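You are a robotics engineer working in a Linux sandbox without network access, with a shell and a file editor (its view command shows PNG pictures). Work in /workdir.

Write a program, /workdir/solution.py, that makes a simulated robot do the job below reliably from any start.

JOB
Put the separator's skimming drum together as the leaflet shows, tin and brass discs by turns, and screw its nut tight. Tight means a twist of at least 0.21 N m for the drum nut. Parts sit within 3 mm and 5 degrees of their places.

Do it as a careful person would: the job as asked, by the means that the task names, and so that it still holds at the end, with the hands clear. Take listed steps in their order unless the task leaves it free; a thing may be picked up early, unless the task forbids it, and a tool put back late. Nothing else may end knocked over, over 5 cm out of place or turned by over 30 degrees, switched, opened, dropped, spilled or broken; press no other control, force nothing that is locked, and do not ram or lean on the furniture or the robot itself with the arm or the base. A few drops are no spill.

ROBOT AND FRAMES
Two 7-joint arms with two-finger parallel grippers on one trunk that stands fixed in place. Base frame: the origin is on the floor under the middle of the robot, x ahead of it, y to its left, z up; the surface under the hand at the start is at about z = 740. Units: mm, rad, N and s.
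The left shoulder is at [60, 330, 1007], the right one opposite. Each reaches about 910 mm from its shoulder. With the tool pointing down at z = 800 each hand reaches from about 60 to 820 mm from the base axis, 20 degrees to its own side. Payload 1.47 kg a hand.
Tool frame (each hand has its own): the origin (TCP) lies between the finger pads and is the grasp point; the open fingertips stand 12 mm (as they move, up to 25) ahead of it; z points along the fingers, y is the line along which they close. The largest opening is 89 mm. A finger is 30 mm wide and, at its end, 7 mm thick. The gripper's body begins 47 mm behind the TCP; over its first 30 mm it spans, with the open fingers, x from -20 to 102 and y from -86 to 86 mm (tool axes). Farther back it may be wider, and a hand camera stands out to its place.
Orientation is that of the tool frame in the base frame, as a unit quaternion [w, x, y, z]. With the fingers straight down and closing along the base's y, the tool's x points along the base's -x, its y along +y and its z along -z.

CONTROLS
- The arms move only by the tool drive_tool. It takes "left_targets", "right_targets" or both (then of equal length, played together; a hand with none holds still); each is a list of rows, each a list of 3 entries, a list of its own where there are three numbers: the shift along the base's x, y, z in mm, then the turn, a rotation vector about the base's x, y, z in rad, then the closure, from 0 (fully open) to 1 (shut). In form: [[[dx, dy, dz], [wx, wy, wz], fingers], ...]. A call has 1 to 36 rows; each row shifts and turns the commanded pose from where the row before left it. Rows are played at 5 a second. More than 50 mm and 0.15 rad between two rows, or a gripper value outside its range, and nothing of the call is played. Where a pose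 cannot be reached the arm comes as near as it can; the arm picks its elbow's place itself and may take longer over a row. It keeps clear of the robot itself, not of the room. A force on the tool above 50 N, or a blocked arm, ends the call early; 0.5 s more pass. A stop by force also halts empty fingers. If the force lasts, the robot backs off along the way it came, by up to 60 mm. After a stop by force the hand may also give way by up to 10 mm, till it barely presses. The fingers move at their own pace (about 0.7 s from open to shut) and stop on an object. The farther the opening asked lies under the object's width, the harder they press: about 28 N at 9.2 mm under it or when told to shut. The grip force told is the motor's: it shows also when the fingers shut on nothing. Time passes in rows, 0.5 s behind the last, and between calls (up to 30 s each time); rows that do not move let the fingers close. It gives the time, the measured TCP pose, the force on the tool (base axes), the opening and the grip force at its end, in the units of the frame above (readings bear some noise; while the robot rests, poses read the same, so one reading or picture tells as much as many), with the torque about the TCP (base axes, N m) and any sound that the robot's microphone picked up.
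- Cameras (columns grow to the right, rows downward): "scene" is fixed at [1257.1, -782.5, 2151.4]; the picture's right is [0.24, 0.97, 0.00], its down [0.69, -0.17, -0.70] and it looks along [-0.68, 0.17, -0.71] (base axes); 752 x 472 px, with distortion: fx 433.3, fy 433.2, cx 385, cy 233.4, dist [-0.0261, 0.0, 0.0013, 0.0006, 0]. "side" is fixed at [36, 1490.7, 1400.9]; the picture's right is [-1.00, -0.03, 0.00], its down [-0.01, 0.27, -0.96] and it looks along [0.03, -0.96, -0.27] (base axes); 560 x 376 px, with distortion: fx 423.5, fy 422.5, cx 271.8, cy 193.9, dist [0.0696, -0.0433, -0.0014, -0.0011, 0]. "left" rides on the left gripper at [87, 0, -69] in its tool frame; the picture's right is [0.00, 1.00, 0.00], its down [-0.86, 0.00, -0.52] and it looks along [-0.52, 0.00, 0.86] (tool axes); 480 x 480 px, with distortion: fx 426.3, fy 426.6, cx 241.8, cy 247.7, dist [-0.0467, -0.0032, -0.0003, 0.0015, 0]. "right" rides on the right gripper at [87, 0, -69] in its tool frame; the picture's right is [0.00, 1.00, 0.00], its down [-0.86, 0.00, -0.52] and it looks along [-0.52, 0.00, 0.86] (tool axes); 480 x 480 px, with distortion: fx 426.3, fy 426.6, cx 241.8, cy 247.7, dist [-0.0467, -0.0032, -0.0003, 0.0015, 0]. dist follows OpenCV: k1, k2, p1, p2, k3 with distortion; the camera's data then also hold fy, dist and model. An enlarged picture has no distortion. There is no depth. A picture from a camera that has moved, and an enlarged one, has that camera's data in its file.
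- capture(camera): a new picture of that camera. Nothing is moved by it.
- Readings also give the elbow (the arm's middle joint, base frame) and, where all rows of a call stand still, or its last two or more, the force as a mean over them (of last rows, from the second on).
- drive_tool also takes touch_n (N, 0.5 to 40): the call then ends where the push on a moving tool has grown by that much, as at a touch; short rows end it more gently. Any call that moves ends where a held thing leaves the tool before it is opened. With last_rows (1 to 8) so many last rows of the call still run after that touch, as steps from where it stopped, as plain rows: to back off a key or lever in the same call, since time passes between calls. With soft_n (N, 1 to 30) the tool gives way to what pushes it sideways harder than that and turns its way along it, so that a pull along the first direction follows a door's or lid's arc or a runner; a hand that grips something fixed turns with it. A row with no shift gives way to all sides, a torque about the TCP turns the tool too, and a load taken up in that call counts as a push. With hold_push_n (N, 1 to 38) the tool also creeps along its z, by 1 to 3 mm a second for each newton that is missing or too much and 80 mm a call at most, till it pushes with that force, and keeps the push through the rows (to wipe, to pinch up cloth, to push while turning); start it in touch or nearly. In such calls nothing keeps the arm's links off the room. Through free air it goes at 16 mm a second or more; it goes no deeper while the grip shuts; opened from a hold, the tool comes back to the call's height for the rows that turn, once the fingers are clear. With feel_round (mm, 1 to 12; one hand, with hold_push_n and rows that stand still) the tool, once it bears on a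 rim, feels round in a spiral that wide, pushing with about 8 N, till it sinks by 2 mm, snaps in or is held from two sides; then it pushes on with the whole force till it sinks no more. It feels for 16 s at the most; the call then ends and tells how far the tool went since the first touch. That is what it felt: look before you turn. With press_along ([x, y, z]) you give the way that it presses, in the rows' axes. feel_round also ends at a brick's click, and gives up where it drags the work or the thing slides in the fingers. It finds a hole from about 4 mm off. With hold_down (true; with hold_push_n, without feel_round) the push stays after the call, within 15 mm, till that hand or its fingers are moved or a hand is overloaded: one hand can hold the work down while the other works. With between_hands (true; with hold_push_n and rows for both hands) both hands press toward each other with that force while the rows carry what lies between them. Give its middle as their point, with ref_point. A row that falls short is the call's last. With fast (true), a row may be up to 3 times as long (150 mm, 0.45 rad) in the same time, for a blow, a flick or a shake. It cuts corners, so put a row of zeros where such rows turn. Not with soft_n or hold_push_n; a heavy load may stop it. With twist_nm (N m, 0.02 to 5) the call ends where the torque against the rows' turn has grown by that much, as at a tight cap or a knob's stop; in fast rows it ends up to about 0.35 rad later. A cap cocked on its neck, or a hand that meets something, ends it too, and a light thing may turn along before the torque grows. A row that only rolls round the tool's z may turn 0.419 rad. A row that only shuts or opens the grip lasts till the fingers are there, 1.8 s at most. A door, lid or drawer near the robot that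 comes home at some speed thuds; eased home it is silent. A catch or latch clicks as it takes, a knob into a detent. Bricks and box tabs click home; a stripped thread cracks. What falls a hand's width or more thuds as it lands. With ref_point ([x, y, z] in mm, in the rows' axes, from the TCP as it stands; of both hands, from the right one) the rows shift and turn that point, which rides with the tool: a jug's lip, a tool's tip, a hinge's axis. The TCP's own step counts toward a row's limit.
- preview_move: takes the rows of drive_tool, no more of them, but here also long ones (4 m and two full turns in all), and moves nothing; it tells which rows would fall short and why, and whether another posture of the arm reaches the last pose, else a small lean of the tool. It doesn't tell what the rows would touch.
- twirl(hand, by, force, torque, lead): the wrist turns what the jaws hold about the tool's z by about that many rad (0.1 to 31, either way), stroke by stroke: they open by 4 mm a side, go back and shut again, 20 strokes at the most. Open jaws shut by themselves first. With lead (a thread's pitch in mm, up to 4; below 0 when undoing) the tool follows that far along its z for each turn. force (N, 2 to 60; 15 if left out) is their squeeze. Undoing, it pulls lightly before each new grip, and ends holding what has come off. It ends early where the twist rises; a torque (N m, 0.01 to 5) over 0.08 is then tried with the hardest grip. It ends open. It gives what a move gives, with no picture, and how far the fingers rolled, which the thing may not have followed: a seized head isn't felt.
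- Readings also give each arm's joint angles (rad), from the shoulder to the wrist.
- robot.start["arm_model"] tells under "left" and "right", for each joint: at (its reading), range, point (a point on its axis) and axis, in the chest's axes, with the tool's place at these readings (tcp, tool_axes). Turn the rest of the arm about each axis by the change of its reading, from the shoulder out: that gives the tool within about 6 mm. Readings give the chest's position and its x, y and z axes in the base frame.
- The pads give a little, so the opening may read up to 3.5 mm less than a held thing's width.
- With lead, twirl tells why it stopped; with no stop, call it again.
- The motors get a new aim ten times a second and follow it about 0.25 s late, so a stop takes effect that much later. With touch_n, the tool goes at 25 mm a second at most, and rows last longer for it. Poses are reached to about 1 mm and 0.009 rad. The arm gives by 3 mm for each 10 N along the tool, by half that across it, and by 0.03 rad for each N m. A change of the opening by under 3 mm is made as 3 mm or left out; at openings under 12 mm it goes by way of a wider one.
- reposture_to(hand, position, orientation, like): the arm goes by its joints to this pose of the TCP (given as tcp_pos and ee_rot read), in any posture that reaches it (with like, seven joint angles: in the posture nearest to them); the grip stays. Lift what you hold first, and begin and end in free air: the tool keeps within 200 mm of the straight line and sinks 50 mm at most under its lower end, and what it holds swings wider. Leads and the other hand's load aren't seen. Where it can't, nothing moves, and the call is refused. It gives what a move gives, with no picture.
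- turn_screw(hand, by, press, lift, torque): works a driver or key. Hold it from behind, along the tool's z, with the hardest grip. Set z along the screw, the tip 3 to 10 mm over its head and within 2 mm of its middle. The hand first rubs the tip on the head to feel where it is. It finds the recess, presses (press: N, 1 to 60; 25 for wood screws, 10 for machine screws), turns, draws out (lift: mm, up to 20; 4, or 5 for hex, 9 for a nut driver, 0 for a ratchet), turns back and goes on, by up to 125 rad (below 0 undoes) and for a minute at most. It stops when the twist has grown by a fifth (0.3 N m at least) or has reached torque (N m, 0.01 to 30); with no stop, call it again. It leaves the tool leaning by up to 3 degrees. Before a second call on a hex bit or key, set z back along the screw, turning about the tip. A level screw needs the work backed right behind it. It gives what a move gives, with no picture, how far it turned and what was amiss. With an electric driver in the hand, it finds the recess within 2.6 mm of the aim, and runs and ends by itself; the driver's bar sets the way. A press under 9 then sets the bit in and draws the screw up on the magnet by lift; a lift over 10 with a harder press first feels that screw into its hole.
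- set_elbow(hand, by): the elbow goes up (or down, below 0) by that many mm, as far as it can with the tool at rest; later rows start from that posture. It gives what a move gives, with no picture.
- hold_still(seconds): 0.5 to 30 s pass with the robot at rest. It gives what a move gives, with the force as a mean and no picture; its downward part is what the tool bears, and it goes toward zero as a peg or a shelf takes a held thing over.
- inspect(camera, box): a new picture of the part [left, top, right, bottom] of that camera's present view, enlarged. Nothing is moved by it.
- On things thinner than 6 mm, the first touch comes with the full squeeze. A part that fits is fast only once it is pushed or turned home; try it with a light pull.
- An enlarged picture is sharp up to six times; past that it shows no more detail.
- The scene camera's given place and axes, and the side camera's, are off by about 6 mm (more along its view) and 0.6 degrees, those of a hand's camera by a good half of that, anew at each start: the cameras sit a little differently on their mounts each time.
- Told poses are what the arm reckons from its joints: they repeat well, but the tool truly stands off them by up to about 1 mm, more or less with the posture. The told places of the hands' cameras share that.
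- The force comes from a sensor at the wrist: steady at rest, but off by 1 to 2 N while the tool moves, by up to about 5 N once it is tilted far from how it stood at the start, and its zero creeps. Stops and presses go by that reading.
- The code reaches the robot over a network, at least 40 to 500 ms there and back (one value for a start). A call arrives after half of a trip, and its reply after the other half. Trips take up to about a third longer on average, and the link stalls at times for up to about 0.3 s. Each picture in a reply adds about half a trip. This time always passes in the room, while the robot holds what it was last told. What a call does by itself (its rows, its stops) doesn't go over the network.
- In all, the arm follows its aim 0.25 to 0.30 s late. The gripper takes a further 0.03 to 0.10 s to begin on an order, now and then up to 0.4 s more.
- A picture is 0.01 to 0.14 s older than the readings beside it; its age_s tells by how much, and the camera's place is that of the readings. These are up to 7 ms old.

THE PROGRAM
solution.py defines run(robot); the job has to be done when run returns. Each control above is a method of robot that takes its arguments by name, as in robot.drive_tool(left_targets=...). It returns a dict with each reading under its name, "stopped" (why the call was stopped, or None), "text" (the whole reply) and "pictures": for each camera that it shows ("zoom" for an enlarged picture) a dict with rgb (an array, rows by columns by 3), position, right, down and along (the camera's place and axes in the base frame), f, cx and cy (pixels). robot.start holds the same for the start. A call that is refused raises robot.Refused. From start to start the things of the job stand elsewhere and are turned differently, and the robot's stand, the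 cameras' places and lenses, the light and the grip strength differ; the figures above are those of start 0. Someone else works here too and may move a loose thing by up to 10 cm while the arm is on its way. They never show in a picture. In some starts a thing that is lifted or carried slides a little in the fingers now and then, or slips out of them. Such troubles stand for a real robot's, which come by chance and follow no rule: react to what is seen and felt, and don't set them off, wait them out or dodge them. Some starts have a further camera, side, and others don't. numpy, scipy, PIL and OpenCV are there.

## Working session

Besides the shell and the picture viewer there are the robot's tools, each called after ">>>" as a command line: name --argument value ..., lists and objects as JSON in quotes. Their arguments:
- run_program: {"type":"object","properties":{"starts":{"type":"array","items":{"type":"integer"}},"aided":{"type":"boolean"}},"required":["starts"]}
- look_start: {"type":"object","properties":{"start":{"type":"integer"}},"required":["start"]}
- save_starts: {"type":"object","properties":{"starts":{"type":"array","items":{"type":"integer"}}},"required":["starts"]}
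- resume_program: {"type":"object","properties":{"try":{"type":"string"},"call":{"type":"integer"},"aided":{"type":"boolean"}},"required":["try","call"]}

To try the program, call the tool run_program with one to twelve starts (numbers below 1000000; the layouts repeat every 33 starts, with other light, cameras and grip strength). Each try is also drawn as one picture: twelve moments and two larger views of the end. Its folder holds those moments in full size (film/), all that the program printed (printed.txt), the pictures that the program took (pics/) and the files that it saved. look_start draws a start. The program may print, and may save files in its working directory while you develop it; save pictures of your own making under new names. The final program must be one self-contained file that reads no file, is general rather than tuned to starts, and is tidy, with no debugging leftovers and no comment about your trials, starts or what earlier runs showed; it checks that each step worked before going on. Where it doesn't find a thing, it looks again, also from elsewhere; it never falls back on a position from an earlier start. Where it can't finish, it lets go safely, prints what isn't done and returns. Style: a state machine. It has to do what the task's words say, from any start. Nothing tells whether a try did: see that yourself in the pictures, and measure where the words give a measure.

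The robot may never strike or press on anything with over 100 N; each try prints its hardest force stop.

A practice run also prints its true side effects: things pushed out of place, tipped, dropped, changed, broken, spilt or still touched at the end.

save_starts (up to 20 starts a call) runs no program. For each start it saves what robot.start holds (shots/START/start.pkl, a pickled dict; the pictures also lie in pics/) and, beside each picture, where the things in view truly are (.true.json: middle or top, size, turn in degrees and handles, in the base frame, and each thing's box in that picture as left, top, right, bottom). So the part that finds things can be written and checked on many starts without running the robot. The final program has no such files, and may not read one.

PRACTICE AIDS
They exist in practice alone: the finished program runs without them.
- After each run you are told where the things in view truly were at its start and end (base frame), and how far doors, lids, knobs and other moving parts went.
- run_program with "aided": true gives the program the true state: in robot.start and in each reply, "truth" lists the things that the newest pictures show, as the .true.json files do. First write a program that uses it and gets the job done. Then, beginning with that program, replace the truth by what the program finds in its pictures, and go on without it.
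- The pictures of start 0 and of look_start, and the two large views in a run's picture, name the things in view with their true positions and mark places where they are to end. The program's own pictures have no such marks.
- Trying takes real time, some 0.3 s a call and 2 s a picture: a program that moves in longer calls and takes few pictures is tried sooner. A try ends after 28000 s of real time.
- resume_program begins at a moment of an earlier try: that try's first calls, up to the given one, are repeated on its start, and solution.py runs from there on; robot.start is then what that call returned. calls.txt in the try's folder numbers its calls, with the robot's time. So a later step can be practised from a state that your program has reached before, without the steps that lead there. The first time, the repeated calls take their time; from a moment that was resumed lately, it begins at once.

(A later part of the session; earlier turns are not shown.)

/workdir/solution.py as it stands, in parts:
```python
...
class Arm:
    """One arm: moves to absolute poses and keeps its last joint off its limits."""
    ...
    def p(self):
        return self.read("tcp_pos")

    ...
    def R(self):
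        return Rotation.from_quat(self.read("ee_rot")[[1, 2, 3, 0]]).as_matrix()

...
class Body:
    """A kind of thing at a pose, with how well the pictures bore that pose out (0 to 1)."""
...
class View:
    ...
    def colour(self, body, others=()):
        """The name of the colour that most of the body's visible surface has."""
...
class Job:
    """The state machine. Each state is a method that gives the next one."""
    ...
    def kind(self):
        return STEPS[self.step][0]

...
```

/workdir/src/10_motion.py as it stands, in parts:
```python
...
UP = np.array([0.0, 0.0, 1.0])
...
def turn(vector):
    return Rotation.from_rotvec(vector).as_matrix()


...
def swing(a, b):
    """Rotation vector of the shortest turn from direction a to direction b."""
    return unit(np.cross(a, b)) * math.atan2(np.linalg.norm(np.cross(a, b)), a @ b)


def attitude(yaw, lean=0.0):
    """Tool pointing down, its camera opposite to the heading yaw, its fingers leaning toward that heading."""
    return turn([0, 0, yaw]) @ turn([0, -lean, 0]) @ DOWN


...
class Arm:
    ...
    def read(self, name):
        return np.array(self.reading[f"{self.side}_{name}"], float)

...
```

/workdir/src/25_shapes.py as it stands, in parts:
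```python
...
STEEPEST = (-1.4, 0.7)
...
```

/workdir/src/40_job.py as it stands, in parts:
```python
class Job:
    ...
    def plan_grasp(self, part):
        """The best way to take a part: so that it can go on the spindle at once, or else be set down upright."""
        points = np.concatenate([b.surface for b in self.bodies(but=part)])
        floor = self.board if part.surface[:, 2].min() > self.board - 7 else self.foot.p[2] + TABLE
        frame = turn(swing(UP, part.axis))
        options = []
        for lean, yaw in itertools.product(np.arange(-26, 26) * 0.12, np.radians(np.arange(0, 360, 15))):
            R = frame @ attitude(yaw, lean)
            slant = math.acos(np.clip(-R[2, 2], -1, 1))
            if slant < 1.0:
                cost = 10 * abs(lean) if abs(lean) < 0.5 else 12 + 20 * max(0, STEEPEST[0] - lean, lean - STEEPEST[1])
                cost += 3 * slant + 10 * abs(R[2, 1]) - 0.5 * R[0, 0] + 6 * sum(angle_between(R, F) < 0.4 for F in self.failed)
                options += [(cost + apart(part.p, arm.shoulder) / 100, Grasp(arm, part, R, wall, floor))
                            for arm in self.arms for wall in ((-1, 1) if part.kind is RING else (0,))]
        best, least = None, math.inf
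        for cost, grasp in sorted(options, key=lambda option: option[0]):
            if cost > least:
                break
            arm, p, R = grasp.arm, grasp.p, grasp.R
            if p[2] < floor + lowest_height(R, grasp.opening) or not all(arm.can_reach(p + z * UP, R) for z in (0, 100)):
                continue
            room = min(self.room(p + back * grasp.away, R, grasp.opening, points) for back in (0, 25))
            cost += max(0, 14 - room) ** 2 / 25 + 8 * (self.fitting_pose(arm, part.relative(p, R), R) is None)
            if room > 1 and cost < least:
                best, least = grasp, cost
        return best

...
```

```bash
cd /workdir && cat src/20_vision.py; cat src/00*.py
```

```text
# Green over red, and blue over green.
TINTS = {"red": (0.53, 0.72), "yellow": (0.74, 0.45), "grey": (0.9, 0.85), "blue": (1.32, 1.15)}


class Shape:
    """A solid of revolution about z, given by its section: (radius, height) corners, anticlockwise."""

    def __init__(self, *corners):
        self.a = np.array(corners, float)
        self.b = np.roll(self.a, -1, axis=0)
        self.normal = unit(self.b - self.a) @ [[0, -1], [1, 0]]
        self.radius, self.half = self.a[:, 0].max(), self.a[:, 1].max()
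        self.hole = self.a[:, 0].min()
        self.mouth = self.a[self.a[:, 0] < self.hole + 0.5, 1].min()
        section = np.concatenate([np.linspace(a, b, 1 + int(math.dist(a, b) / 5), endpoint=False) for a, b in zip(self.a, self.b)])
        self.surface = self.sweep(section, 6 + section[:, 0])
        pieces = np.roll(section, -1, axis=0) - section
        self.skin = self.sweep(section + pieces / 2, np.linalg.norm(pieces, axis=1) * (section + pieces / 2)[:, 0] / 2)

    @staticmethod
    def sweep(section, counts):
        return np.array([(r * math.cos(t), r * math.sin(t), z) for (r, z), n in zip(section, counts)
                         for t in np.linspace(0, 2 * math.pi, int(n), endpoint=False)])

    def hides(self, points, eye):
        """Which of the points the solid hides from the eye (all in its own frame)."""
        d = unit(eye - points)[:, None]
        o = points[:, None]
        nr, nz = self.normal.T
        c, e = (self.normal * self.a).sum(1) - nz * o[..., 2], nz * d[..., 2]
        qa = nr ** 2 * (d[..., :2] ** 2).sum(-1) - e ** 2 + 1e-12
        qb = nr ** 2 * (o * d)[..., :2].sum(-1) + c * e
        square = qb ** 2 - qa * (nr ** 2 * (o[..., :2] ** 2).sum(-1) - c ** 2)
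        hidden = np.zeros(len(points), bool)
        for sign in (-1, 1):
            t = (-qb + sign * np.sqrt(np.maximum(square, 0))) / qa
            hit = o + t[..., None] * d
            section = np.stack([np.hypot(hit[..., 0], hit[..., 1]), hit[..., 2]], -1) - self.a
            share = (section * (self.b - self.a)).sum(-1) / ((self.b - self.a) ** 2).sum(-1)
            on_face = (np.abs((section * self.normal).sum(-1)) < 0.01) & (share >= 0) & (share <= 1)
            hidden |= (on_face & (t > 0.7)).any(1)
        return hidden

    def outline(self, eye, spacing):
        """Points and directions along the creases and limbs that the eye sees."""
        points, directions = [], []
        bearing, distance = math.atan2(eye[1], eye[0]), math.hypot(eye[0], eye[1])
        for (r, z), end, before, after in zip(self.a, self.b, np.roll(self.normal, 1, axis=0), self.normal):
            if r > 0:
                angle = bearing + np.linspace(0, 2 * math.pi, max(16, int(6.3 * r / spacing)), endpoint=False)
                sight = np.stack([distance * np.cos(angle - bearing) - r, np.full(len(angle), eye[2] - z)], 1)
                faces = sight @ before > 0, sight @ after > 0
                convex = before[0] * after[1] > before[1] * after[0]
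                angle = angle[(faces[0] ^ faces[1]) & convex | faces[0] & faces[1] & (before @ after < 0.85)]
                points.append(np.stack([r * np.cos(angle), r * np.sin(angle), z + 0 * angle], 1))
                directions.append(np.stack([-np.sin(angle), np.cos(angle), 0 * angle], 1))
            n = int(math.dist((r, z), end) / spacing)
            if after[0] > 0.1 and n and abs(r - after[1] / after[0] * (eye[2] - z)) < distance:
                spread = math.acos((r - after[1] / after[0] * (eye[2] - z)) / distance)
                for angle in (bearing - spread, bearing + spread):
                    lift = np.array([[math.cos(angle), math.sin(angle), 0], UP])
                    points.append(((r, z) + np.outer((np.arange(n) + 0.5) / n, end - (r, z))) @ lift)
                    directions.append(np.tile(unit(end - (r, z)) @ lift, (n, 1)))
        points, directions = np.concatenate(points), np.concatenate(directions)
        seen = ~self.hides(points, eye)
        return points[seen], directions[seen]


@dataclass(eq=False)
class Body:
    """A kind of thing at a pose, with how well the pictures bore that pose out (0 to 1)."""

    kind: "Kind"
    p: np.ndarray
    R: np.ndarray = field(default_factory=lambda: np.eye(3))
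    quality: float = 0.0

    @property
    def shape(self):
        return self.kind.shape

    @property
    def axis(self):
        return self.R[:, 2]

    @property
    def tilt(self):
        return math.acos(np.clip(self.axis[2], -1, 1))

    @property
    def surface(self):
        return self.world(self.shape.surface)

    def carried(self, p, R):
        """The body, given in a frame, with that frame at a pose."""
        return replace(self, p=p + R @ self.p, R=R @ self.R)

    def relative(self, p, R):
        """The body in the frame that is at a pose."""
        return replace(self, p=(self.p - p) @ R, R=R.T @ self.R)

    def local(self, points):
        return (points - self.p) @ self.R

    def world(self, points):
        return points @ self.R.T + self.p


class View:
    """A hand camera's picture, undistorted, with the pose and opening of the hand that took it."""

    def __init__(self, picture, p, R, opening, mount):
        self.p, self.R, self.fingers = p, R, hand_boxes(opening)[:6]
        self.set_mount(mount)
        self.K = np.array([[picture["f"], 0, picture["cx"]], [0, picture.get("fy", picture["f"]), picture["cy"]], [0, 0, 1]])
        rgb = picture["rgb"].astype(np.float32)
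        self.size = rgb.shape[1::-1]
        maps = cv2.initUndistortRectifyMap(self.K, np.array(picture.get("dist", [0.0] * 5), float), None, self.K, self.size, cv2.CV_32FC1)
        self.rgb = cv2.GaussianBlur(cv2.remap(rgb, *maps, cv2.INTER_CUBIC, borderMode=cv2.BORDER_REPLICATE), (0, 0), 0.7)
        self.tint = np.diff(np.log(np.maximum(self.rgb, 0) + 4), axis=2)
        redness = 220 * np.clip((self.rgb[..., 0] - self.rgb[..., 1]) / (self.rgb[..., :2].sum(2) + 30), 0.15, 0.45)
        self.gradients, self.red_gradients = ([cv2.Sobel(image, cv2.CV_32F, 1 - k, k, scale=1 / 8) for k in (0, 1)]
                                              for image in (self.rgb, np.dstack([redness] * 3)))
        self.grain = float(np.median(np.linalg.norm(self.gradients[0], axis=2)))

    def set_mount(self, mount):
        self.eye, self.axes = self.p + self.R @ mount[0], self.R @ mount[1]

    def project(self, points):
        q = (points - self.eye) @ self.axes @ self.K.T
        return q[..., :2] / np.maximum(q[..., 2:], 1e-3)

    def point_at(self, pixel, height):
        ray = self.axes @ np.linalg.solve(self.K, [pixel[0], pixel[1], 1.0])
        return self.eye + ray * (height - self.eye[2]) / ray[2]

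    def at(self, image, pixels):
        flat = np.asarray(pixels, np.float32).reshape(len(pixels), -1, 2)
        return cv2.remap(image, flat, None, cv2.INTER_LINEAR).reshape(pixels.shape[:-1] + image.shape[2:])

    def sees(self, points, others):
        """Which points are in the picture and hidden neither by the fingers nor by the other bodies."""
        pixels = self.project(points)
        seen = ((pixels > 4) & (pixels < np.subtract(self.size, 5))).all(1)
        eye = (self.eye - self.p) @ self.R
        crossings = (self.fingers - eye) / ((points - self.eye) @ self.R + 1e-9)[:, None, None]
        entry, leave = crossings.min(2).max(2), crossings.max(2).min(2)
        seen &= ~((entry < leave) & (entry < 0.98) & (leave > 0)).any(1)
        for other in others:
            off = np.linalg.norm(np.cross(other.p - self.eye, unit(points - self.eye)), axis=1)
            near = seen & (off < other.shape.radius + other.shape.half)
            if near.any():
                seen[near] = ~other.shape.hides(other.local(points[near]), other.local(self.eye))
        return seen

    def edges(self, body, others):
        """The body's outline as far as it is in sight: world points, pixels and normals in the picture."""
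        spacing = 4 * np.linalg.norm(body.p - self.eye) / self.K[0, 0]
        points, directions = body.shape.outline(body.local(self.eye), spacing)
        points, directions = body.world(points), directions @ body.R.T
        seen = self.sees(points, others)
        points, directions = points[seen], directions[seen]
        pixels = self.project(points)
        return points, pixels, unit(self.project(points + 0.1 * directions) - pixels) @ [[0, -1], [1, 0]]

    def contrast(self, pixels, normals, offsets, red):
        """Edges that run across the normals, at offsets along them: their strength (0 to 1) and steepness."""
        line = pixels[:, None] + offsets[:, None] * normals[:, None]
        gx, gy = (self.at(g, line) for g in (self.red_gradients if red else self.gradients))
        nx, ny = normals[:, None, None, 0], normals[:, None, None, 1]
        across, along = np.linalg.norm(gx * nx + gy * ny, axis=2), np.linalg.norm(gy * nx - gx * ny, axis=2)
        strength = np.maximum(across - along - self.grain, 0)
        return strength / (strength + 4 + 2 * self.grain), across

    def colour(self, body, others=()):
        """The name of the colour that most of the body's visible surface has."""
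        points = body.shape.skin[~body.shape.hides(body.shape.skin, body.local(self.eye))]
        points = body.world(points)
        points = points[self.sees(points, others)]
        if len(points) < 10:
            return None
        tint = np.median(self.at(self.tint, self.project(points)), axis=0)
        return min(TINTS, key=lambda name: np.linalg.norm(tint - np.log(TINTS[name])))

    def circles(self, radius, height):
        """Places where a picture from above suggests a level circle of this radius at about this height."""
        gx, gy = self.gradients
        bearing = np.stack([(gx * gx - gy * gy).sum(2), 2 * (gx * gy).sum(2)])
        steep = np.hypot(*bearing) ** 0.5
        bearing /= (steep + 1e-3) * (steep + 4 + 2 * self.grain)
        r = self.K[0, 0] * radius / (self.eye[2] - height)
        y, x = np.mgrid[-int(r) - 5:int(r) + 6, -int(r) - 5:int(r) + 6]
        ring = np.exp(-((np.hypot(x, y) - r) / (1 + 0.04 * r)) ** 2)
        ring = ring / ring.sum() * np.exp(2j * np.arctan2(y, x))
        votes = sum(cv2.filter2D(f, -1, k, borderType=cv2.BORDER_CONSTANT) for f, k in zip(bearing, (ring.real, ring.imag)))
        return self.peaks(votes, r, 0.08, height)[:14]

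    def patches(self, kind, height):
        """Places where a picture from above has a patch of a kind's size and colour (of edges, for bare metal)."""
        r = self.K[0, 0] * kind.shape.radius / (self.eye[2] - height)
        if kind.colour == "grey":
            steep = np.maximum(np.linalg.norm(np.dstack(self.gradients), axis=2) - 2 * self.grain, 0)
            likeness = steep / (steep + 4 + 2 * self.grain)
        else:
            likeness = np.maximum(0.4 - np.linalg.norm(self.tint - np.log(TINTS[kind.colour]), axis=2), 0)
        votes = cv2.GaussianBlur(likeness, (0, 0), 0.7 * r) - cv2.GaussianBlur(likeness, (0, 0), 1.2 * r)
        return self.peaks(votes, r, 0.004, height)

    def peaks(self, votes, apart, least, height):
        found = np.argwhere((votes == cv2.dilate(votes, np.ones((int(apart), int(apart))))) & (votes > least))
        return [self.point_at(peak[::-1], height) for peak in sorted(found, key=lambda peak: -votes[tuple(peak)])]


def fit(body, views, doubt, others=()):
    """Fit a body's pose to the edges in the views. doubt: mm across and along the first view, rad of tilt."""
    sight = turn(swing(UP, unit(body.p - views[0].eye))).T
    doubt = np.array(doubt, float)[[0, 0, 1, 2, 2]] + 1e-6
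    start, random = body, np.random.default_rng(0)
    for wide in (True, False, False):
        slopes, strengths, steeps = [], [], []
        offsets = np.arange(-40, 40.1, 1.0) if wide else np.arange(-4, 4.1, 0.5)
        tilts = body.R.T[:2]
        for view in views:
            points, pixels, normals = view.edges(body, others)
            if len(points):
                moves = [*sight, *(np.cross(w, points - body.p) for w in tilts)]
                slopes.append(np.stack([((view.project(points + m / 100) - pixels) * normals).sum(1) for m in moves], 1) * 100 * doubt)
                strength, steep = view.contrast(pixels, normals, offsets, body.kind.colour == "red")
                strengths.append(strength)
                steeps.append(steep)
        if sum(map(len, slopes)) < 25:
            return replace(body, quality=0.0)
        slopes, strengths, steeps = map(np.concatenate, (slopes, strengths, steeps))
        rows = np.arange(len(slopes))
        if wide:
            steps, quality = np.zeros((20, 5)), 0.0
            for width, blur in ((1.0, 2.5), (0.45, 1.7), (0.2, 1.1), (0.08, 0.6)):
                table = cv2.GaussianBlur(strengths, (0, 1), blur)
                trials = np.concatenate([steps, np.repeat(steps, 60, 0) + width * random.standard_normal((1200, 5))])
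                index = np.clip(np.rint(trials @ slopes.T + 40).astype(int), 0, 80)
                steps = trials[np.argsort(0.002 * (trials ** 2).sum(1) - table[rows, index].mean(1))[:20]]
            step = steps[0]
        else:
            peaks = (steeps[:, 1:-1] >= steeps[:, :-2]) & (steeps[:, 1:-1] > steeps[:, 2:])
            best = np.argmax(peaks * strengths[:, 1:-1] * np.exp(-(offsets[1:-1] / 2.5) ** 2), 1)
            low, mid, high = (steeps[rows, best + k] for k in range(3))
            found = offsets[best + 1] + 0.25 * np.clip((high - low) / np.maximum(2 * mid - low - high, 1e-6), -1, 1)
            weight = strengths[rows, best + 1] * peaks[rows, best]
            gone = np.r_[sight @ (body.p - start.p), tilts @ swing(start.axis, body.axis)] / doubt
            step = np.zeros(5)
            for tolerance in (2.0, 1.0, 0.7, 0.7):
                w = weight / (1 + ((found - slopes @ step) / tolerance) ** 2) ** 2
                step = np.linalg.solve((slopes.T * w) @ slopes + np.eye(5), (slopes.T * w) @ found - gone)
            quality = float(np.mean((weight > 0.2) & (np.abs(found - slopes @ step) < 1.0)))
        step = step * doubt
        body = replace(body, p=body.p + step[:3] @ sight, R=turn(step[3:] @ tilts) @ body.R, quality=quality)
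    return body


def fit_any_way(kind, p, views, others):
    """The best pose for a thing near a place, whichever way up it lies."""
    axes = [turn([tilt * math.cos(a), tilt * math.sin(a), 0]) for tilt in np.linspace(0, math.pi, 7)
            for a in np.linspace(0, 2 * math.pi, 1 + int(11 * math.sin(tilt)), endpoint=False)]
    fits = [Body(kind, p, R) for R in axes if R[2, 2] > -0.1 or not kind.reversible]
    for doubt, kept in (((6, 10, 0.17), 10), ((3, 5, 0.12), 3), ((1, 2, 0.04), 1)):
        fits = sorted((fit(b, views, doubt, others) for b in fits), key=lambda b: -b.quality)[:kept]
    if kind.reversible and fits[0].axis[2] < 0:
        fits[0].R = fits[0].R @ DOWN
    return fits[0]


def dot_bearing(body, view, others=()):
    """Where a disc's three dots stand round its axis, from its own x (modulo a third of a turn), or None."""
    angles = np.arange(360) * math.pi / 180
    rings = [np.stack([r * np.cos(angles), r * np.sin(angles), np.full(360, 30.8 - 1.04 * r - body.shape.half)], 1)
             for r in (14.8, 19.0, 23.2)]
    inner, middle, outer = (np.log(view.at(view.rgb, view.project(body.world(ring))).sum(1) + 20) for ring in rings)
    seen = view.sees(body.world(rings[1]), others) & ~body.shape.hides(rings[1], body.local(view.eye))
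    around = np.min([inner, outer, np.roll(middle, 12), np.roll(middle, -12)], axis=0)
    darkness = (np.maximum(around - middle, 0) * seen).reshape(3, 120).sum(0)
    darkness = np.convolve(np.tile(darkness, 3), np.ones(9) / 9, "same")[120:240]
    if darkness.max() < 0.12:
        return None
    return float(np.angle((darkness > 0.6 * darkness.max()) * darkness @ np.exp(3j * angles[:120])) / 3)cat: 'src/00*.py': No such file or directory
```

```bash
cd /workdir && cat devhook.py plantest.py mk.sh seq.sh; cat vp.py
```

```text
# ---------------- development hook
import pickle, functools, traceback
np.set_printoptions(precision=1,suppress=True,linewidth=200)
_LOG=[]; _TXT=[]; _S={'state':'','truth':[],'t':0,'n':0}
def _say(*a): _TXT.append('%4d %6.1f '%(_S['n'],_S['t'])+' '.join(str(x) for x in a))
def _true(b):
    c=[t for t in _S['truth'] or [] if t['name']==b.kind.name]
    if not c: return ''
    t=min(c,key=lambda t:np.linalg.norm(np.array(t['centre'])-b.p))
    return 'err %s (tilt %s yaw %s)'%(b.p-t['centre'],t['tilt'],t['yaw'])
class _Rec:
    def __init__(s,r): s._r=r; s.start=r.start; s.Refused=r.Refused
    def __getattr__(s,k):
        f=getattr(s._r,k)
        def g(**a):
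            o=f(**a); _S['n']+=1; _S['t']=o.get('time_s',_S['t']); _S['last']=o
            if 'truth' in o: _S['truth']=o['truth']
            h=a.get('hand') or ('left' if 'left_targets' in a else 'right')
            snd=[v for kk,v in o.items() if 'sound' in kk or 'heard' in kk]
            if k!='capture' and (o['stopped'] or snd or 'out of reach' in o['text'] or 'touch_n' in a or k=='twirl' or _S['state'] in('grip','carry','insert')):
                _say('   ',k,h,o[h+'_tcp_pos'],'F',o[h+'_force'],'w',o[h+'_opening'],'gf',o[h+'_grip_force'],(o['stopped'] or '').replace('the force on the tool changed by as much as was asked','TOUCH')[:90].split('; the')[0].replace('stopped in ',''),snd or '','OOR' if 'out of reach' in o['text'] else '')
            return o
        return g
_look=Arm.look
def _look2(s):
    v=_look(s); v.n=len(_LOG)
    _LOG.append(dict(tag=_S['state'],step=_S.get('step'),side=s.side,pic=_S['last']['pictures'][s.side],p=s.p,R=s.R,opening=s.opening,mount=s.mount,truth=_S['last'].get('truth'),t=_S['t'],call=_S['n'],fits=[]))
    return v
Arm.look=_look2
_fit=fit
def fit(body,views,doubt,others=()):
    b=_fit(body,views,doubt,others)
    if doubt[1]<10:
        _LOG[views[0].n]['fits'].append((b.kind.name,body.p.copy(),body.R.copy(),b.p.copy(),b.R.copy(),b.quality,doubt,[(o.kind.name,o.p.copy(),o.R.copy()) for o in others]))
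        if _S['state'] not in('survey','find_foot'): _say('  pic',views[0].n,b.kind.name,b.p,'d',b.p-body.p,'tilt %.1f q %.2f'%(math.degrees(b.tilt),b.quality),views[0].colour(b,others),_true(b))
    return b
def run(robot):
    job=Job(_Rec(robot)); state=job.start
    try:
        while state:
            _S['state']=state.__name__; _S['step']=job.step
            _say(state.__name__.upper(),job.step,'try',job.tries)
            nxt=state(); n=state.__name__
            if n=='find_foot' and job.foot:
                _say('  foot',job.foot.p,_true(job.foot),[a.mount[0] for a in job.arms])
            if n=='survey':
                _say('  loose',[(b.kind.name[:7],b.p.round().astype(int).tolist(),round(b.quality,2),round(math.degrees(b.tilt))) for b in job.loose],'dots %.1f'%math.degrees(job.dots))
            if n=='choose' and job.grasp:
                g=job.grasp; _say('  grasp',g.arm.side,g.p,'z',(g.R[:,2]*100).round(),'x',(g.R[:,0]*100).round(),g.wall)
            if n in('lost','give_up'): print(n,job.step,_S['t'])
            state=nxt
    except Exception:
        _say(traceback.format_exc()); print(traceback.format_exc()[-600:])
    print('step',job.step)
    pickle.dump(_LOG,open('log.pkl','wb')); open('trace.txt','w').write('\n'.join(_TXT)+'\n')
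from dev import *
class Rb:
    start=pickle.load(open('shots/0/start.pkl','rb'))
j=Job(Rb); j.foot=Body(FOOT,np.array([600,10,800.]))
P=[(555,125),(555,215),(640,125),(640,215),(555,-105),(555,-195),(640,-105),(640,-195)]
j.pegs=[Body(PEG,np.array([*p,769.])) for p in P]; j.rails=[np.array([730,130,762.])]; j.dots=math.radians(30)
def setup(step):
    j.step=step; j.loose=[Body(k,np.array([*p,775.]),turn(j.dots*UP)) for k,p in zip([TIN]*4+[BRASS]*3+[DIVIDER],P) if step<8]+[Body(HOOD,np.array([740,-130,781.]))]*(step<9)+[Body(NUT,np.array([760,20,758.5]))]*(step<10)
def show(step,b):
    setup(step); j.loose=[x for x in j.loose if np.linalg.norm(x.p-b.p)>20]+[b]; t=time.time(); g=j.plan_grasp(b)
    if not g: print(b.kind.name,b.p,'NONE',round(time.time()-t,1)); return
    j.arm=g.arm; j.held=b.relative(g.p,g.R); j.loose.remove(b)
    g.arm.reading=dict(g.arm.reading); g.arm.reading[g.arm.side+'_tcp_pos']=g.p; g.arm.reading[g.arm.side+'_ee_rot']=Rotation.from_matrix(g.R).as_quat()[[3,0,1,2]]
    fp=j.fitting_pose(g.arm,j.held,g.R); s=''
    if fp is None:
        sd=j.plan_set_down(); s='NO SETDOWN' if sd is None else f'set {sd[0].round()} z{sd[1][:,2]} tilt {math.degrees(j.held.carried(*sd).tilt):.0f} drop {j.held.carried(*sd).surface[:,2].min()-752:.0f}'
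    print(b.kind.name[:9],b.p,g.arm.side,g.p.round(1),'z',g.R[:,2],'x',g.R[:,0],g.wall,s,round(time.time()-t,1)); j.held=None
A=lambda *a:np.array(a,float)
show(0,Body(RING,A(730,130,762))); show(0,Body(RING,A(690,20,754)))
show(1,Body(TIN,A(640,125,775),turn(j.dots*UP))); show(1,Body(TIN,A(555,215,775),turn(j.dots*UP)))
show(1,Body(TIN,A(690,40,761))); show(1,Body(TIN,A(690,40,761),DOWN)); show(1,Body(TIN,A(530,10,761),DOWN)); show(1,Body(TIN,A(598,70,770),turn(A(-0.6,0,0))))
show(9,Body(HOOD,A(766,-207,781))); show(9,Body(HOOD,A(700,-20,784.5),turn(A(1.57,0,0)))); show(9,Body(HOOD,A(700,-20,784.5),turn(A(0,1.57,0)))); show(9,Body(HOOD,A(700,-20,784.5),turn(A(0,-1.57,0)))); show(9,Body(HOOD,A(700,-20,781),DOWN))
show(10,Body(NUT,A(775,10,758.5))); show(10,Body(NUT,A(725,10,758.5))); show(10,Body(NUT,A(655,10,758.5))); show(10,Body(NUT,A(700,10,767),turn(A(1.57,0,0))));show(10,Body(NUT,A(795,10,746.5)));show(10,Body(NUT,A(470,10,746.5)))
#!/bin/bash
cd /workdir; if [ "$1" = final ]; then cat src/[0-9]*.py > solution.py; else cat src/[0-9]*.py devhook.py > solution.py; fi; python3 -m py_compile solution.py && wc -l solution.py
#!/bin/bash
for d in runs/$1_start*; do echo -n "${d#*start}: "; grep -E "^ *[0-9]+ +[0-9.]+ [A-Z]" $d/trace.txt | awk '{s=s sprintf("%s%s ", tolower(substr($3,1,3)), $4); t=$2} END {print s, t}' | sed -E 's/cho([0-9]+) app\1 gri\1 car\1 ali\1 ins\1 rel\1 che\1 /\1+ /g; s/sta0 fin0 sur0 //'; done
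from dev import *
KINDS={k.name:k for k in (RING,TIN,BRASS,DIVIDER,HOOD,NUT,FOOT,PEG)}
def show(run,idx,zoom=False):
    log=pickle.load(open(f'runs/{run}/log.pkl','rb')); ims=[]
    for i in idx:
        e=log[i]; v=mkview(e)
        fs=e['fits'][-14:]; bs=[Body(KINDS[f[0]],f[3],f[4]) for f in fs]
        if e['tag']=='find_foot': bs=bs[-1:]
        ims.append(draw(v,bs,txt=f"{i} {e['tag']} "+' '.join('%.2f'%f[5] for f in fs[:3]),box=(bs[0].p,bs[0].shape.radius*1.7) if zoom and bs else None))
    return ims
if __name__=='__main__':
    ims=[]
    for a in sys.argv[2:]:
        run,idx=a.split(':'); z=idx.endswith('z'); ims+=show(run,[int(i) for i in idx.rstrip('z').split(',')],z)
    mont(ims,int(sys.argv[1]))
```

```bash
cd /workdir && cat dev.py && python3 plantest.py
```

```text
import glob,json,pickle,os,time,sys
for f in sorted(glob.glob('/workdir/src/[0-9]*.py')): exec(compile(open(f).read(),f,'exec'))
np.set_printoptions(precision=2,suppress=True,linewidth=170)
MOUNT=(np.array([87,0,-70.]),Rotation.from_matrix(np.array([[0,1,0],[-0.856,0,-0.517],[-0.517,0,0.856]]).T).as_matrix())
def mnt(corr): return (MOUNT[0]+MOUNT[1]@corr[:3],MOUNT[1]@turn(corr[3:6]))
def loadpic(f,opening=88.8,corr=np.zeros(6)):
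    j=json.load(open(f[:-4]+'.json')); j['rgb']=cv2.imread(f)[:,:,::-1].copy()
    ax=Rotation.from_matrix(np.array([j['right'],j['down'],j['along']]).T).as_matrix()
    R=ax@MOUNT[1].T; return View(j,np.array(j['position'])-R@MOUNT[0],R,opening,mnt(corr))
def mkview(e,corr=None): return View(e['pic'],e['p'],e['R'],float(e['opening']),e.get('mount',MOUNT) if corr is None else mnt(corr))
def draw(v,bodies,others=(),box=None,txt='',size=480):
    if box is None: c=np.array(v.size)/2-0.5; h=v.size[0]/2
    else: c=v.project(box[0]); h=box[1]*v.K[0,0]/np.linalg.norm(box[0]-v.eye)
    z=size/2/h; M=np.array([[z,0,size/2-c[0]*z],[0,z,size/2-c[1]*z]])
    im=cv2.warpAffine(np.clip(v.rgb,0,255).astype(np.uint8)[:,:,::-1].copy(),M,(size,size),flags=cv2.INTER_CUBIC)
    for b in bodies:
        _,px,_=v.edges(b,[o for o in list(others)+list(bodies) if o is not b])
        for u in px@M[:,:2].T+M[:,2]: cv2.circle(im,tuple(int(t) for t in np.rint(u*16)),16,(255,0,255),-1,cv2.LINE_AA,4)
    cv2.putText(im,txt,(4,16),0,0.5,(0,0,0),3); cv2.putText(im,txt,(4,16),0,0.5,(0,255,255),1)
    return im
def mont(ims,n,name='view/m.png',size=None):
    ims=list(ims)
    if size: ims=[cv2.resize(i,(size,size),interpolation=cv2.INTER_AREA) for i in ims]
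    while len(ims)%n: ims.append(np.zeros_like(ims[0]))
    cv2.imwrite(name,np.vstack([np.hstack(ims[i:i+n]) for i in range(0,len(ims),n)]))
sealing r [730. 130. 762.] left [730.  158.3 784.8] z [ 0.  0. -1.] x [ 1. -0.  0.] -1  0.0
sealing r [690.  20. 754.] left [690.   48.3 777.8] z [ 0.  0. -1.] x [ 1. -0.  0.] -1  0.0
tin disc [640. 125. 775.] left [640.  125.  783.2] z [ 0.  0. -1.] x [ 1. -0.  0.] 0  0.0
tin disc [555. 215. 775.] left [555.  215.  783.2] z [ 0.  0. -1.] x [ 1. -0.  0.] 0  0.0
tin disc [690.  40. 761.] left [690.   40.  774.9] z [ 0.  0. -1.] x [ 1. -0.  0.] 0  0.0
tin disc [690.  40. 761.] left [690.   40.  784.6] z [ 0.  0. -1.] x [ 1. -0.  0.] 0 set [728. 270. 797.] z[ 0.49 -0.85 -0.17] tilt 100 drop 15 1.0
tin disc [530.  10. 761.] left [530.   10.  784.6] z [ 0.  0. -1.] x [-0.97 -0.26  0.  ] 0 set [736. 273. 797.] z[ 0.17 -0.97 -0.17] tilt 100 drop 15 1.7
tin disc [598.  70. 770.] left [598.   68.9 780.7] z [ 0.   -0.56 -0.83] x [-0.   -0.83  0.56] 0  0.0
drum hood [ 766. -207.  781.] right [ 769.6 -207.   785.2] z [ 0.12 -0.   -0.99] x [ 0.99 -0.    0.12] 0  0.0
drum hood [700.  -20.  784.5] right [700.   -9.6 795.6] z [-0.    0.25 -0.97] x [-0.   -0.97 -0.25] 0 set [ 714. -240.  790.] z[ 0.48  0.84 -0.25] tilt 0 drop 19 0.8
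drum hood [700.  -20.  784.5] right [697.3 -20.  794.6] z [ 0.11 -0.   -0.99] x [0.99 0.   0.11] 0 set [ 715. -239.  797.] z[ 0.49  0.85 -0.17] tilt 16 drop 8 0.6
drum hood [700.  -20.  784.5] right [709.9 -20.  794.7] z [ 0.13  0.   -0.99] x [-0.99  0.   -0.13] 0 set [ 718. -240.  797.] z[ 0.17  0.97 -0.17] tilt 2 drop 24 0.8
drum hood [700. -20. 781.] right [703.6 -20.  797.2] z [ 0.12 -0.   -0.99] x [ 0.99 -0.    0.12] 0 set [722. -94. 791.] z[-0.11  0.63 -0.76] tilt 133 drop -0 0.8
drum nut [775.   10.  758.5] left [773.9  10.  781.4] z [ 0.35 -0.   -0.94] x [ 0.94 -0.    0.35] 0  0.1
drum nut [725.   10.  758.5] left [726.8  10.  780.5] z [ 0.24 -0.   -0.97] x [ 0.97 -0.    0.24] 0  0.0
drum nut [655.   10.  758.5] left [655.   10.  778.2] z [ 0.  0. -1.] x [ 1. -0.  0.] 0  2.0
drum nut [700.  10. 767.] right [700.   -2.3 783.9] z [-0.    0.82 -0.57] x [0.   0.57 0.82] 0 set [717. -37. 771.] z[ 0.1   0.56 -0.83] tilt 0 drop 0 1.5
drum nut [795.   10.  746.5] NONE 0.2
drum nut [470.   10.  746.5] left [470.   10.  766.2] z [ 0.  0. -1.] x [ 0.97 -0.26  0.  ] 0  0.0
```

```bash
cd /workdir && python3 - <<'E'
import re
s=open('src/40_job.py').read()
s=s.replace("""        frame = turn(swing(UP, part.axis))
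        options = []""","""        options = []""")
s=s.replace("R = frame @ attitude(yaw, lean)","R = part.R @ attitude(yaw, lean)")
s=s.replace("cost = 10 * abs(lean) if abs(lean) < 0.5 else 12 + 20 * max(0, STEEPEST[0] - lean, lean - STEEPEST[1])","cost = 10 * abs(lean) if abs(lean) < 0.5 else 12 + 10 * abs(lean - np.mean(STEEPEST))")
open('src/40_job.py','w').write(s)
E
python3 plantest.py
```

```text
sealing r [730. 130. 762.] left [730.  158.3 784.8] z [ 0.  0. -1.] x [ 1. -0.  0.] -1  0.0
sealing r [690.  20. 754.] left [690.   48.3 777.8] z [ 0.  0. -1.] x [ 1. -0.  0.] -1  0.0
tin disc [640. 125. 775.] left [640.  125.  783.2] z [ 0.  0. -1.] x [ 1. -0.  0.] 0  0.0
tin disc [555. 215. 775.] left [555.  215.  783.2] z [ 0.  0. -1.] x [ 1. -0.  0.] 0  0.0
tin disc [690.  40. 761.] left [690.   40.  774.9] z [ 0.  0. -1.] x [ 1. -0.  0.] 0  0.0
tin disc [690.  40. 761.] left [691.4  45.4 785.2] z [-0.17 -0.65 -0.74] x [ 0.19  0.71 -0.68] 0 set [728. 270. 797.] z[ 0.49 -0.85 -0.17] tilt 57 drop 26 1.2
tin disc [530.  10. 761.] left [524.6  11.4 785.2] z [ 0.65 -0.17 -0.74] x [-0.71  0.19 -0.68] 0 set [736. 273. 797.] z[ 0.17 -0.97 -0.17] tilt 57 drop 26 1.6
tin disc [598.  70. 770.] left [598.   68.9 780.7] z [ 0.   -0.56 -0.83] x [-0.   -0.83  0.56] 0  0.0
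drum hood [ 766. -207.  781.] right [ 769.6 -207.   785.2] z [ 0.12 -0.   -0.99] x [ 0.99 -0.    0.12] 0  0.0
drum hood [700.  -20.  784.5] right [700.  -16.6 796.1] z [-0.    0.75 -0.66] x [-0.   -0.66 -0.75] 0 set [ 734. -130.  778.] z[ 0.33 -0.57 -0.75] tilt 0 drop 0 0.3
drum hood [700.  -20.  784.5] right [697.3 -20.  794.6] z [ 0.11 -0.   -0.99] x [0.99 0.   0.11] 0 set [ 715. -239.  797.] z[ 0.49  0.85 -0.17] tilt 16 drop 8 0.6
drum hood [700.  -20.  784.5] right [709.9 -20.  794.7] z [ 0.13  0.   -0.99] x [-0.99  0.   -0.13] 0 set [ 718. -240.  797.] z[ 0.17  0.97 -0.17] tilt 2 drop 24 0.8
drum hood [700. -20. 781.] right [700.7 -22.7 798.6] z [-0.2   0.73 -0.65] x [ 0.17 -0.63 -0.76] 0 set [ 712. -243.  797.] z[ 0.49  0.85 -0.17] tilt 50 drop 10 1.6
drum nut [775.   10.  758.5] left [773.9  10.  781.4] z [ 0.35 -0.   -0.94] x [ 0.94 -0.    0.35] 0  0.1
drum nut [725.   10.  758.5] left [726.8  10.  780.5] z [ 0.24 -0.   -0.97] x [ 0.97 -0.    0.24] 0  0.0
drum nut [655.   10.  758.5] left [655.   10.  778.2] z [ 0.  0. -1.] x [ 1. -0.  0.] 0  2.1
drum nut [700.  10. 767.] right [700.    2.1 786.3] z [-0.    0.67 -0.75] x [-0.   -0.75 -0.67] 0 set [703.  -9. 771.] z[-0.13  0.73 -0.67] tilt 0 drop 5 1.2
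drum nut [795.   10.  746.5] NONE 0.2
drum nut [470.   10.  746.5] left [470.   10.  766.2] z [ 0.  0. -1.] x [ 0.97 -0.26  0.  ] 0  0.0
```

```bash
cd /workdir && cat > devhook.py <<'E'


# ---------------- development hook
import pickle, functools, traceback, random as _random
np.set_printoptions(precision=1,suppress=True,linewidth=200)
_DROPS={}
_LOG=[]; _TXT=[]; _S={'state':'','truth':[],'t':0,'n':0,'quiet':0,'k':0}
def _say(*a): _TXT.append('%4d %6.1f '%(_S['n'],_S['t'])+' '.join(str(x) for x in a))
def _true(b):
    c=[t for t in _S['truth'] or [] if t['name']==b.kind.name]
    if not c: return ''
    t=min(c,key=lambda t:np.linalg.norm(np.array(t['centre'])-b.p))
    return 'err %s (tilt %s yaw %s)'%(b.p-t['centre'],t['tilt'],t['yaw'])
class _Rec:
    def __init__(s,r): s._r=r; s.start=r.start; s.Refused=r.Refused
    def __getattr__(s,k):
        f=getattr(s._r,k)
        def g(**a):
            h=a.get('hand') or ('left' if 'left_targets' in a else 'right')
            d=_DROPS.get(_S.get('step'))
            if k=='drive_tool': _S['k']+=1
            if k=='drive_tool' and d and d[0]==_S['state'] and d[1]==_S['k']:
                del _DROPS[_S['step']]
                rows=a[h+'_targets']; n=max(1,int(len(rows)*d[2])); c=rows[0][2]; z=[0,0,0]
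                o=f(**{h+'_targets':rows[:n]+[[r[0],r[1],max(0,c-0.3)] for r in rows[n:n+2]]+[[z,z,max(0,c-0.3)]]*3+[[z,z,c]]*3}); o['stopped']='induced drop'
            else: o=f(**a)
            _S['n']+=1; _S['t']=o.get('time_s',_S['t']); _S['last']=o
            if 'truth' in o: _S['truth']=o['truth']
            snd=[v for kk,v in o.items() if 'sound' in kk or 'heard' in kk]
            if k!='capture' and (o['stopped'] or snd or 'out of reach' in o['text'] or 'touch_n' in a or k=='twirl' or _S['state'] in('grip','lift','carry','insert','nudge','set_down')):
                _say('   ',k,h,o[h+'_tcp_pos'],'F',o[h+'_force'],'w',o[h+'_opening'],'gf',o[h+'_grip_force'],(o['stopped'] or '').replace('the force on the tool changed by as much as was asked','TOUCH')[:90].split('; the')[0].replace('stopped in ',''),snd or '','OOR' if 'out of reach' in o['text'] else '')
            return o
        return g
_look=Arm.look
def _look2(s):
    v=_look(s); v.n=len(_LOG)
    _LOG.append(dict(tag=_S['state'],step=_S.get('step'),side=s.side,pic=_S['last']['pictures'][s.side],p=s.p,R=s.R,opening=s.opening,mount=s.mount,truth=_S['last'].get('truth'),t=_S['t'],call=_S['n'],fits=[]))
    return v
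Arm.look=_look2
def _note(body,b,views,doubt,others,tag=''):
    for v in views: _LOG[v.n]['fits'].append((b.kind.name,body.p.copy(),body.R.copy(),b.p.copy(),b.R.copy(),b.quality,doubt,[(o.kind.name,o.p.copy(),o.R.copy()) for o in others]))
    if _S['state'] not in('survey','find_foot'): _say('  pic'+tag,views[0].n,b.kind.name,b.p,'d',b.p-body.p,'tilt %.1f q %.2f'%(math.degrees(b.tilt),b.quality),views[0].colour(b,others),_true(b))
_fit=fit
def fit(body,views,doubt,others=()):
    b=_fit(body,views,doubt,others)
    if doubt[1]<10 and not _S['quiet']: _note(body,b,views,doubt,others)
    return b
_faw=fit_any_way
def fit_any_way(kind,p,views,others):
    _S['quiet']=1; b=_faw(kind,p,views,others); _S['quiet']=0
    _note(Body(kind,p),b,views,(0,0,0),others,'*%d'%len(views)); return b
def run(robot):
    job=Job(_Rec(robot)); state=job.start
    #TEST
    try:
        while state:
            _S['state']=state.__name__; _S['step']=job.step; _S['k']=0
            _say(state.__name__.upper(),job.step,'try',job.tries)
            nxt=state(); n=state.__name__
            if n=='find_foot' and job.foot:
                _say('  foot',job.foot.p,_true(job.foot),[a.mount[0] for a in job.arms])
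            if n=='survey':
                _say('  loose',[(b.kind.name[:7],b.p.round().astype(int).tolist(),round(b.quality,2),round(math.degrees(b.tilt))) for b in job.loose],'dots %.1f'%math.degrees(job.dots))
            if n=='choose' and job.grasp and nxt==job.approach:
                g=job.grasp; _say('  grasp',g.arm.side,g.p,'z',(g.R[:,2]*100).round(),'x',(g.R[:,0]*100).round(),g.wall)
            if n=='give_up': print(n,job.step,_S['t'])
            state=nxt
    except Exception:
        _say(traceback.format_exc()); print(traceback.format_exc()[-600:])
    print('step',job.step)
    pickle.dump(_LOG,open('log.pkl','wb')); open('trace.txt','w').write('\n'.join(_TXT)+'\n')
E
cat > mk.sh <<'E'
#!/bin/bash
cd /workdir
if [ "$1" = final ]; then cat src/[0-9]*.py > solution.py
else cat src/[0-9]*.py devhook.py > solution.py
  if [ -n "$1" ]; then python3 - "$1" <<'P'
import sys
s=open('solution.py').read(); t=''.join('    '+l for l in open(sys.argv[1]).readlines())
open('solution.py','w').write(s.replace('    #TEST\n',t))
P
  fi
fi; python3 -m py_compile solution.py && wc -l solution.py
E
cat > seq.sh <<'E'
#!/bin/bash
for d in runs/$1_start*; do echo -n "${d#*start}: "; grep -E "^ *[0-9]+ +[0-9.]+ [A-Z]" $d/trace.txt | awk '{s=s sprintf("%s%s ", tolower(substr($3,1,3)), $4); t=$2} END {print s, t}' | sed -E 's/cho([0-9]+) app\1 gri\1 lif\1 car\1 ali\1 ins\1 rel\1 che\1 /\1+ /g; s/sta0 fin0 sur0 //; s/([a-z]{3})([0-9]+) /\1 /g; s/cho app gri lif car ali ins rel che/OK/g'; done
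E
./mk.sh
```

```text
1174 solution.py
```

>>> run_program --starts '[23,14,25]' --aided true

```text
start 23: the program ran to its end; ended at 350 s after 200 calls; force stops 0; side effects: none; picture: runs/029_start23/film.png
truly, at the start (base frame, mm): sealing ring middle [730.0, 130.0, 762.0], turned -90.0 degrees; tin disc middle [555.0, 125.0, 775.0], turned -90.0 degrees; brass disc middle [555.0, -105.0, 775.0], turned -90.0 degrees; tin disc middle [555.0, 215.0, 775.0], turned -90.0 degrees; brass disc middle [555.0, -195.0, 775.0], turned -90.0 degrees; tin disc middle [640.0, 125.0, 775.0], turned -90.0 degrees; brass disc middle [640.0, -105.0, 775.0], turned -90.0 degrees; tin disc middle [640.0, 215.0, 775.0], turned -90.0 degrees; dividing disc middle [640.0, -195.0, 779.0], turned -90.0 degrees; drum hood middle [757.0, -94.0, 781.0], turned 61.0 degrees; drum nut middle [725.0, 10.0, 758.0], turned -90.0 degrees; drum foot middle [600.0, 10.0, 800.0], turned -90.0 degrees
truly, at the end (base frame, mm): sealing ring middle [601.0, 10.0, 774.0], turned -94.0 degrees; brass disc middle [670.0, -48.0, 761.0], turned -24.0 degrees; tin disc middle [555.0, 215.0, 775.0], turned -90.0 degrees; brass disc middle [555.0, -195.0, 775.0], turned -90.0 degrees; tin disc middle [601.0, 10.0, 794.0], turned -92.0 degrees; brass disc middle [601.0, 10.0, 790.0], turned -91.0 degrees; tin disc middle [640.0, 215.0, 775.0], turned -90.0 degrees; dividing disc middle [640.0, -195.0, 779.0], turned -90.0 degrees; drum hood middle [757.0, -94.0, 781.0], turned 61.0 degrees; drum nut middle [725.0, 10.0, 758.0], turned -90.0 degrees; work kitchen light switch middle [901.0, 510.0, 1100.0], turned to 14.0 degrees (shut 0.0, open 14.0)
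truly, parts that move: work kitchen light switch turns from 0 (shut) to 14 (open) degrees: 14 at the start, 14 to 14 on the way, 14 at the end; brown mailer back wall turns from 90 (shut) to 0 (open) degrees: 0 at the start, 0 to 0 on the way, 0 at the end; brown mailer front wall turns from 90 (shut) to 0 (open) degrees: 0 at the start, 0 to 0 on the way, 0 at the end; brown mailer lid turns from 90 (shut) to 0 (open) degrees: 0 at the start, 0 to 0 on the way, 0 at the end; brown mailer tuck flap turns from 90 (shut) to 0 (open) degrees: 0 at the start, 0 to 0 on the way, 0 at the end
Not done: brass disc, tin disc, brass disc, tin disc, dividing disc, drum hood, drum nut and tightening the nut
give_up 4 347.3
step 4

start 14: the program ran to its end; ended at 570 s after 278 calls; force stops 0; side effects: none; picture: runs/029_start14/film.png
truly, at the start (base frame, mm): sealing ring middle [730.0, 80.0, 762.0], turned -90.0 degrees; tin disc middle [555.0, 75.0, 775.0], turned -90.0 degrees; brass disc middle [555.0, -155.0, 775.0], turned -90.0 degrees; tin disc middle [555.0, 165.0, 775.0], turned -90.0 degrees; brass disc middle [555.0, -245.0, 775.0], turned -90.0 degrees; tin disc middle [640.0, 75.0, 775.0], turned -90.0 degrees; brass disc middle [640.0, -155.0, 775.0], turned -90.0 degrees; tin disc middle [640.0, 165.0, 775.0], turned -90.0 degrees; dividing disc middle [640.0, -245.0, 779.0], turned -90.0 degrees; drum hood middle [757.0, -183.0, 781.0], turned 92.0 degrees; drum nut middle [768.0, -61.0, 758.0], turned -43.0 degrees; drum foot middle [600.0, -40.0, 800.0], turned -90.0 degrees; drying board middle [640.0, -40.0, 763.0], turned -90.0 degrees
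truly, at the end (base frame, mm): sealing ring middle [600.0, -40.0, 774.0], turned -90.0 degrees; tin disc middle [600.0, -40.0, 794.0], turned -91.0 degrees; brass disc middle [600.0, -40.0, 798.0], turned -92.0 degrees; tin disc middle [599.0, -40.0, 810.0], turned -91.0 degrees; brass disc middle [600.0, -40.0, 806.0], turned -90.0 degrees; tin disc middle [600.0, -40.0, 786.0], turned -91.0 degrees; brass disc middle [600.0, -40.0, 790.0], turned -89.0 degrees; tin disc middle [601.0, -40.0, 802.0], turned -91.0 degrees; dividing disc middle [600.0, -40.0, 818.0], turned -91.0 degrees; drum hood middle [600.0, -40.0, 805.0], turned 91.0 degrees; work kitchen light switch middle [901.0, 460.0, 1100.0], turned to 14.0 degrees (shut 0.0, open 14.0); key dish middle [765.0, 690.0, 856.0], turned -77.0 degrees; hall light switch middle [901.0, 555.0, 1100.0], turned to 14.0 degrees (shut 0.0, open 14.0); drum foot middle [600.0, -40.0, 800.0], turned -91.0 degrees; shoe brush drawer middle [709.0, 705.0, 739.0], slid to 0.0 (shut 0.0, open 192.0); drying board middle [640.0, -40.0, 763.0], turned -90.0 degrees
truly, parts that move: work kitchen light switch turns from 0 (shut) to 14 (open) degrees: 14 at the start, 14 to 14 on the way, 14 at the end; hall light switch turns from 0 (shut) to 14 (open) degrees: 14 at the start, 14 to 14 on the way, 14 at the end; shoe brush drawer slides from 0 (shut) to 192 (open) mm: 0 at the start, 0 to 0 on the way, 0 at the end; brown mailer back wall turns from 90 (shut) to 0 (open) degrees: 0 at the start, 0 to 0 on the way, 0 at the end; brown mailer front wall turns from 90 (shut) to 0 (open) degrees: 0 at the start, 0 to 0 on the way, 0 at the end; brown mailer lid turns from 90 (shut) to 0 (open) degrees: 0 at the start, 0 to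 0 on the way, 0 at the end
step 11

start 25: the program ran to its end; ended at 537 s after 278 calls; force stops 0; side effects: none; picture: runs/029_start25/film.png
truly, at the start (base frame, mm): sealing ring middle [730.0, 180.0, 762.0], turned -90.0 degrees; tin disc middle [555.0, 175.0, 775.0], turned -90.0 degrees; brass disc middle [555.0, -55.0, 775.0], turned -90.0 degrees; tin disc middle [555.0, 265.0, 775.0], turned -90.0 degrees; brass disc middle [555.0, -145.0, 775.0], turned -90.0 degrees; tin disc middle [640.0, 175.0, 775.0], turned -90.0 degrees; brass disc middle [640.0, -55.0, 775.0], turned -90.0 degrees; tin disc middle [640.0, 265.0, 775.0], turned -90.0 degrees; dividing disc middle [640.0, -145.0, 779.0], turned -90.0 degrees; drum hood middle [765.0, -141.0, 781.0], turned 173.0 degrees; drum nut middle [749.0, 13.0, 758.0], turned 108.0 degrees; drum foot middle [600.0, 60.0, 800.0], turned -90.0 degrees; drying board middle [640.0, 60.0, 763.0], turned -90.0 degrees
truly, at the end (base frame, mm): sealing ring middle [601.0, 60.0, 774.0], turned -94.0 degrees; tin disc middle [600.0, 60.0, 794.0], turned -92.0 degrees; brass disc middle [601.0, 60.0, 798.0], turned -92.0 degrees; tin disc middle [601.0, 60.0, 810.0], turned -92.0 degrees; brass disc middle [601.0, 60.0, 806.0], turned -90.0 degrees; tin disc middle [600.0, 59.0, 786.0], turned -90.0 degrees; brass disc middle [600.0, 60.0, 790.0], turned -92.0 degrees; tin disc middle [601.0, 60.0, 802.0], turned -92.0 degrees; dividing disc middle [600.0, 60.0, 818.0], turned -91.0 degrees; drum hood middle [601.0, 60.0, 805.0], turned 171.0 degrees; drum nut middle [600.0, 60.0, 841.0], turned 63.0 degrees; work kitchen light switch middle [901.0, 560.0, 1100.0], turned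 to 14.0 degrees (shut 0.0, open 14.0); drum foot middle [600.0, 60.0, 800.0], turned -91.0 degrees; drying board middle [640.0, 60.0, 763.0], turned -90.0 degrees
truly, parts that move: work kitchen light switch turns from 0 (shut) to 14 (open) degrees: 14 at the start, 14 to 14 on the way, 14 at the end
step 11
```

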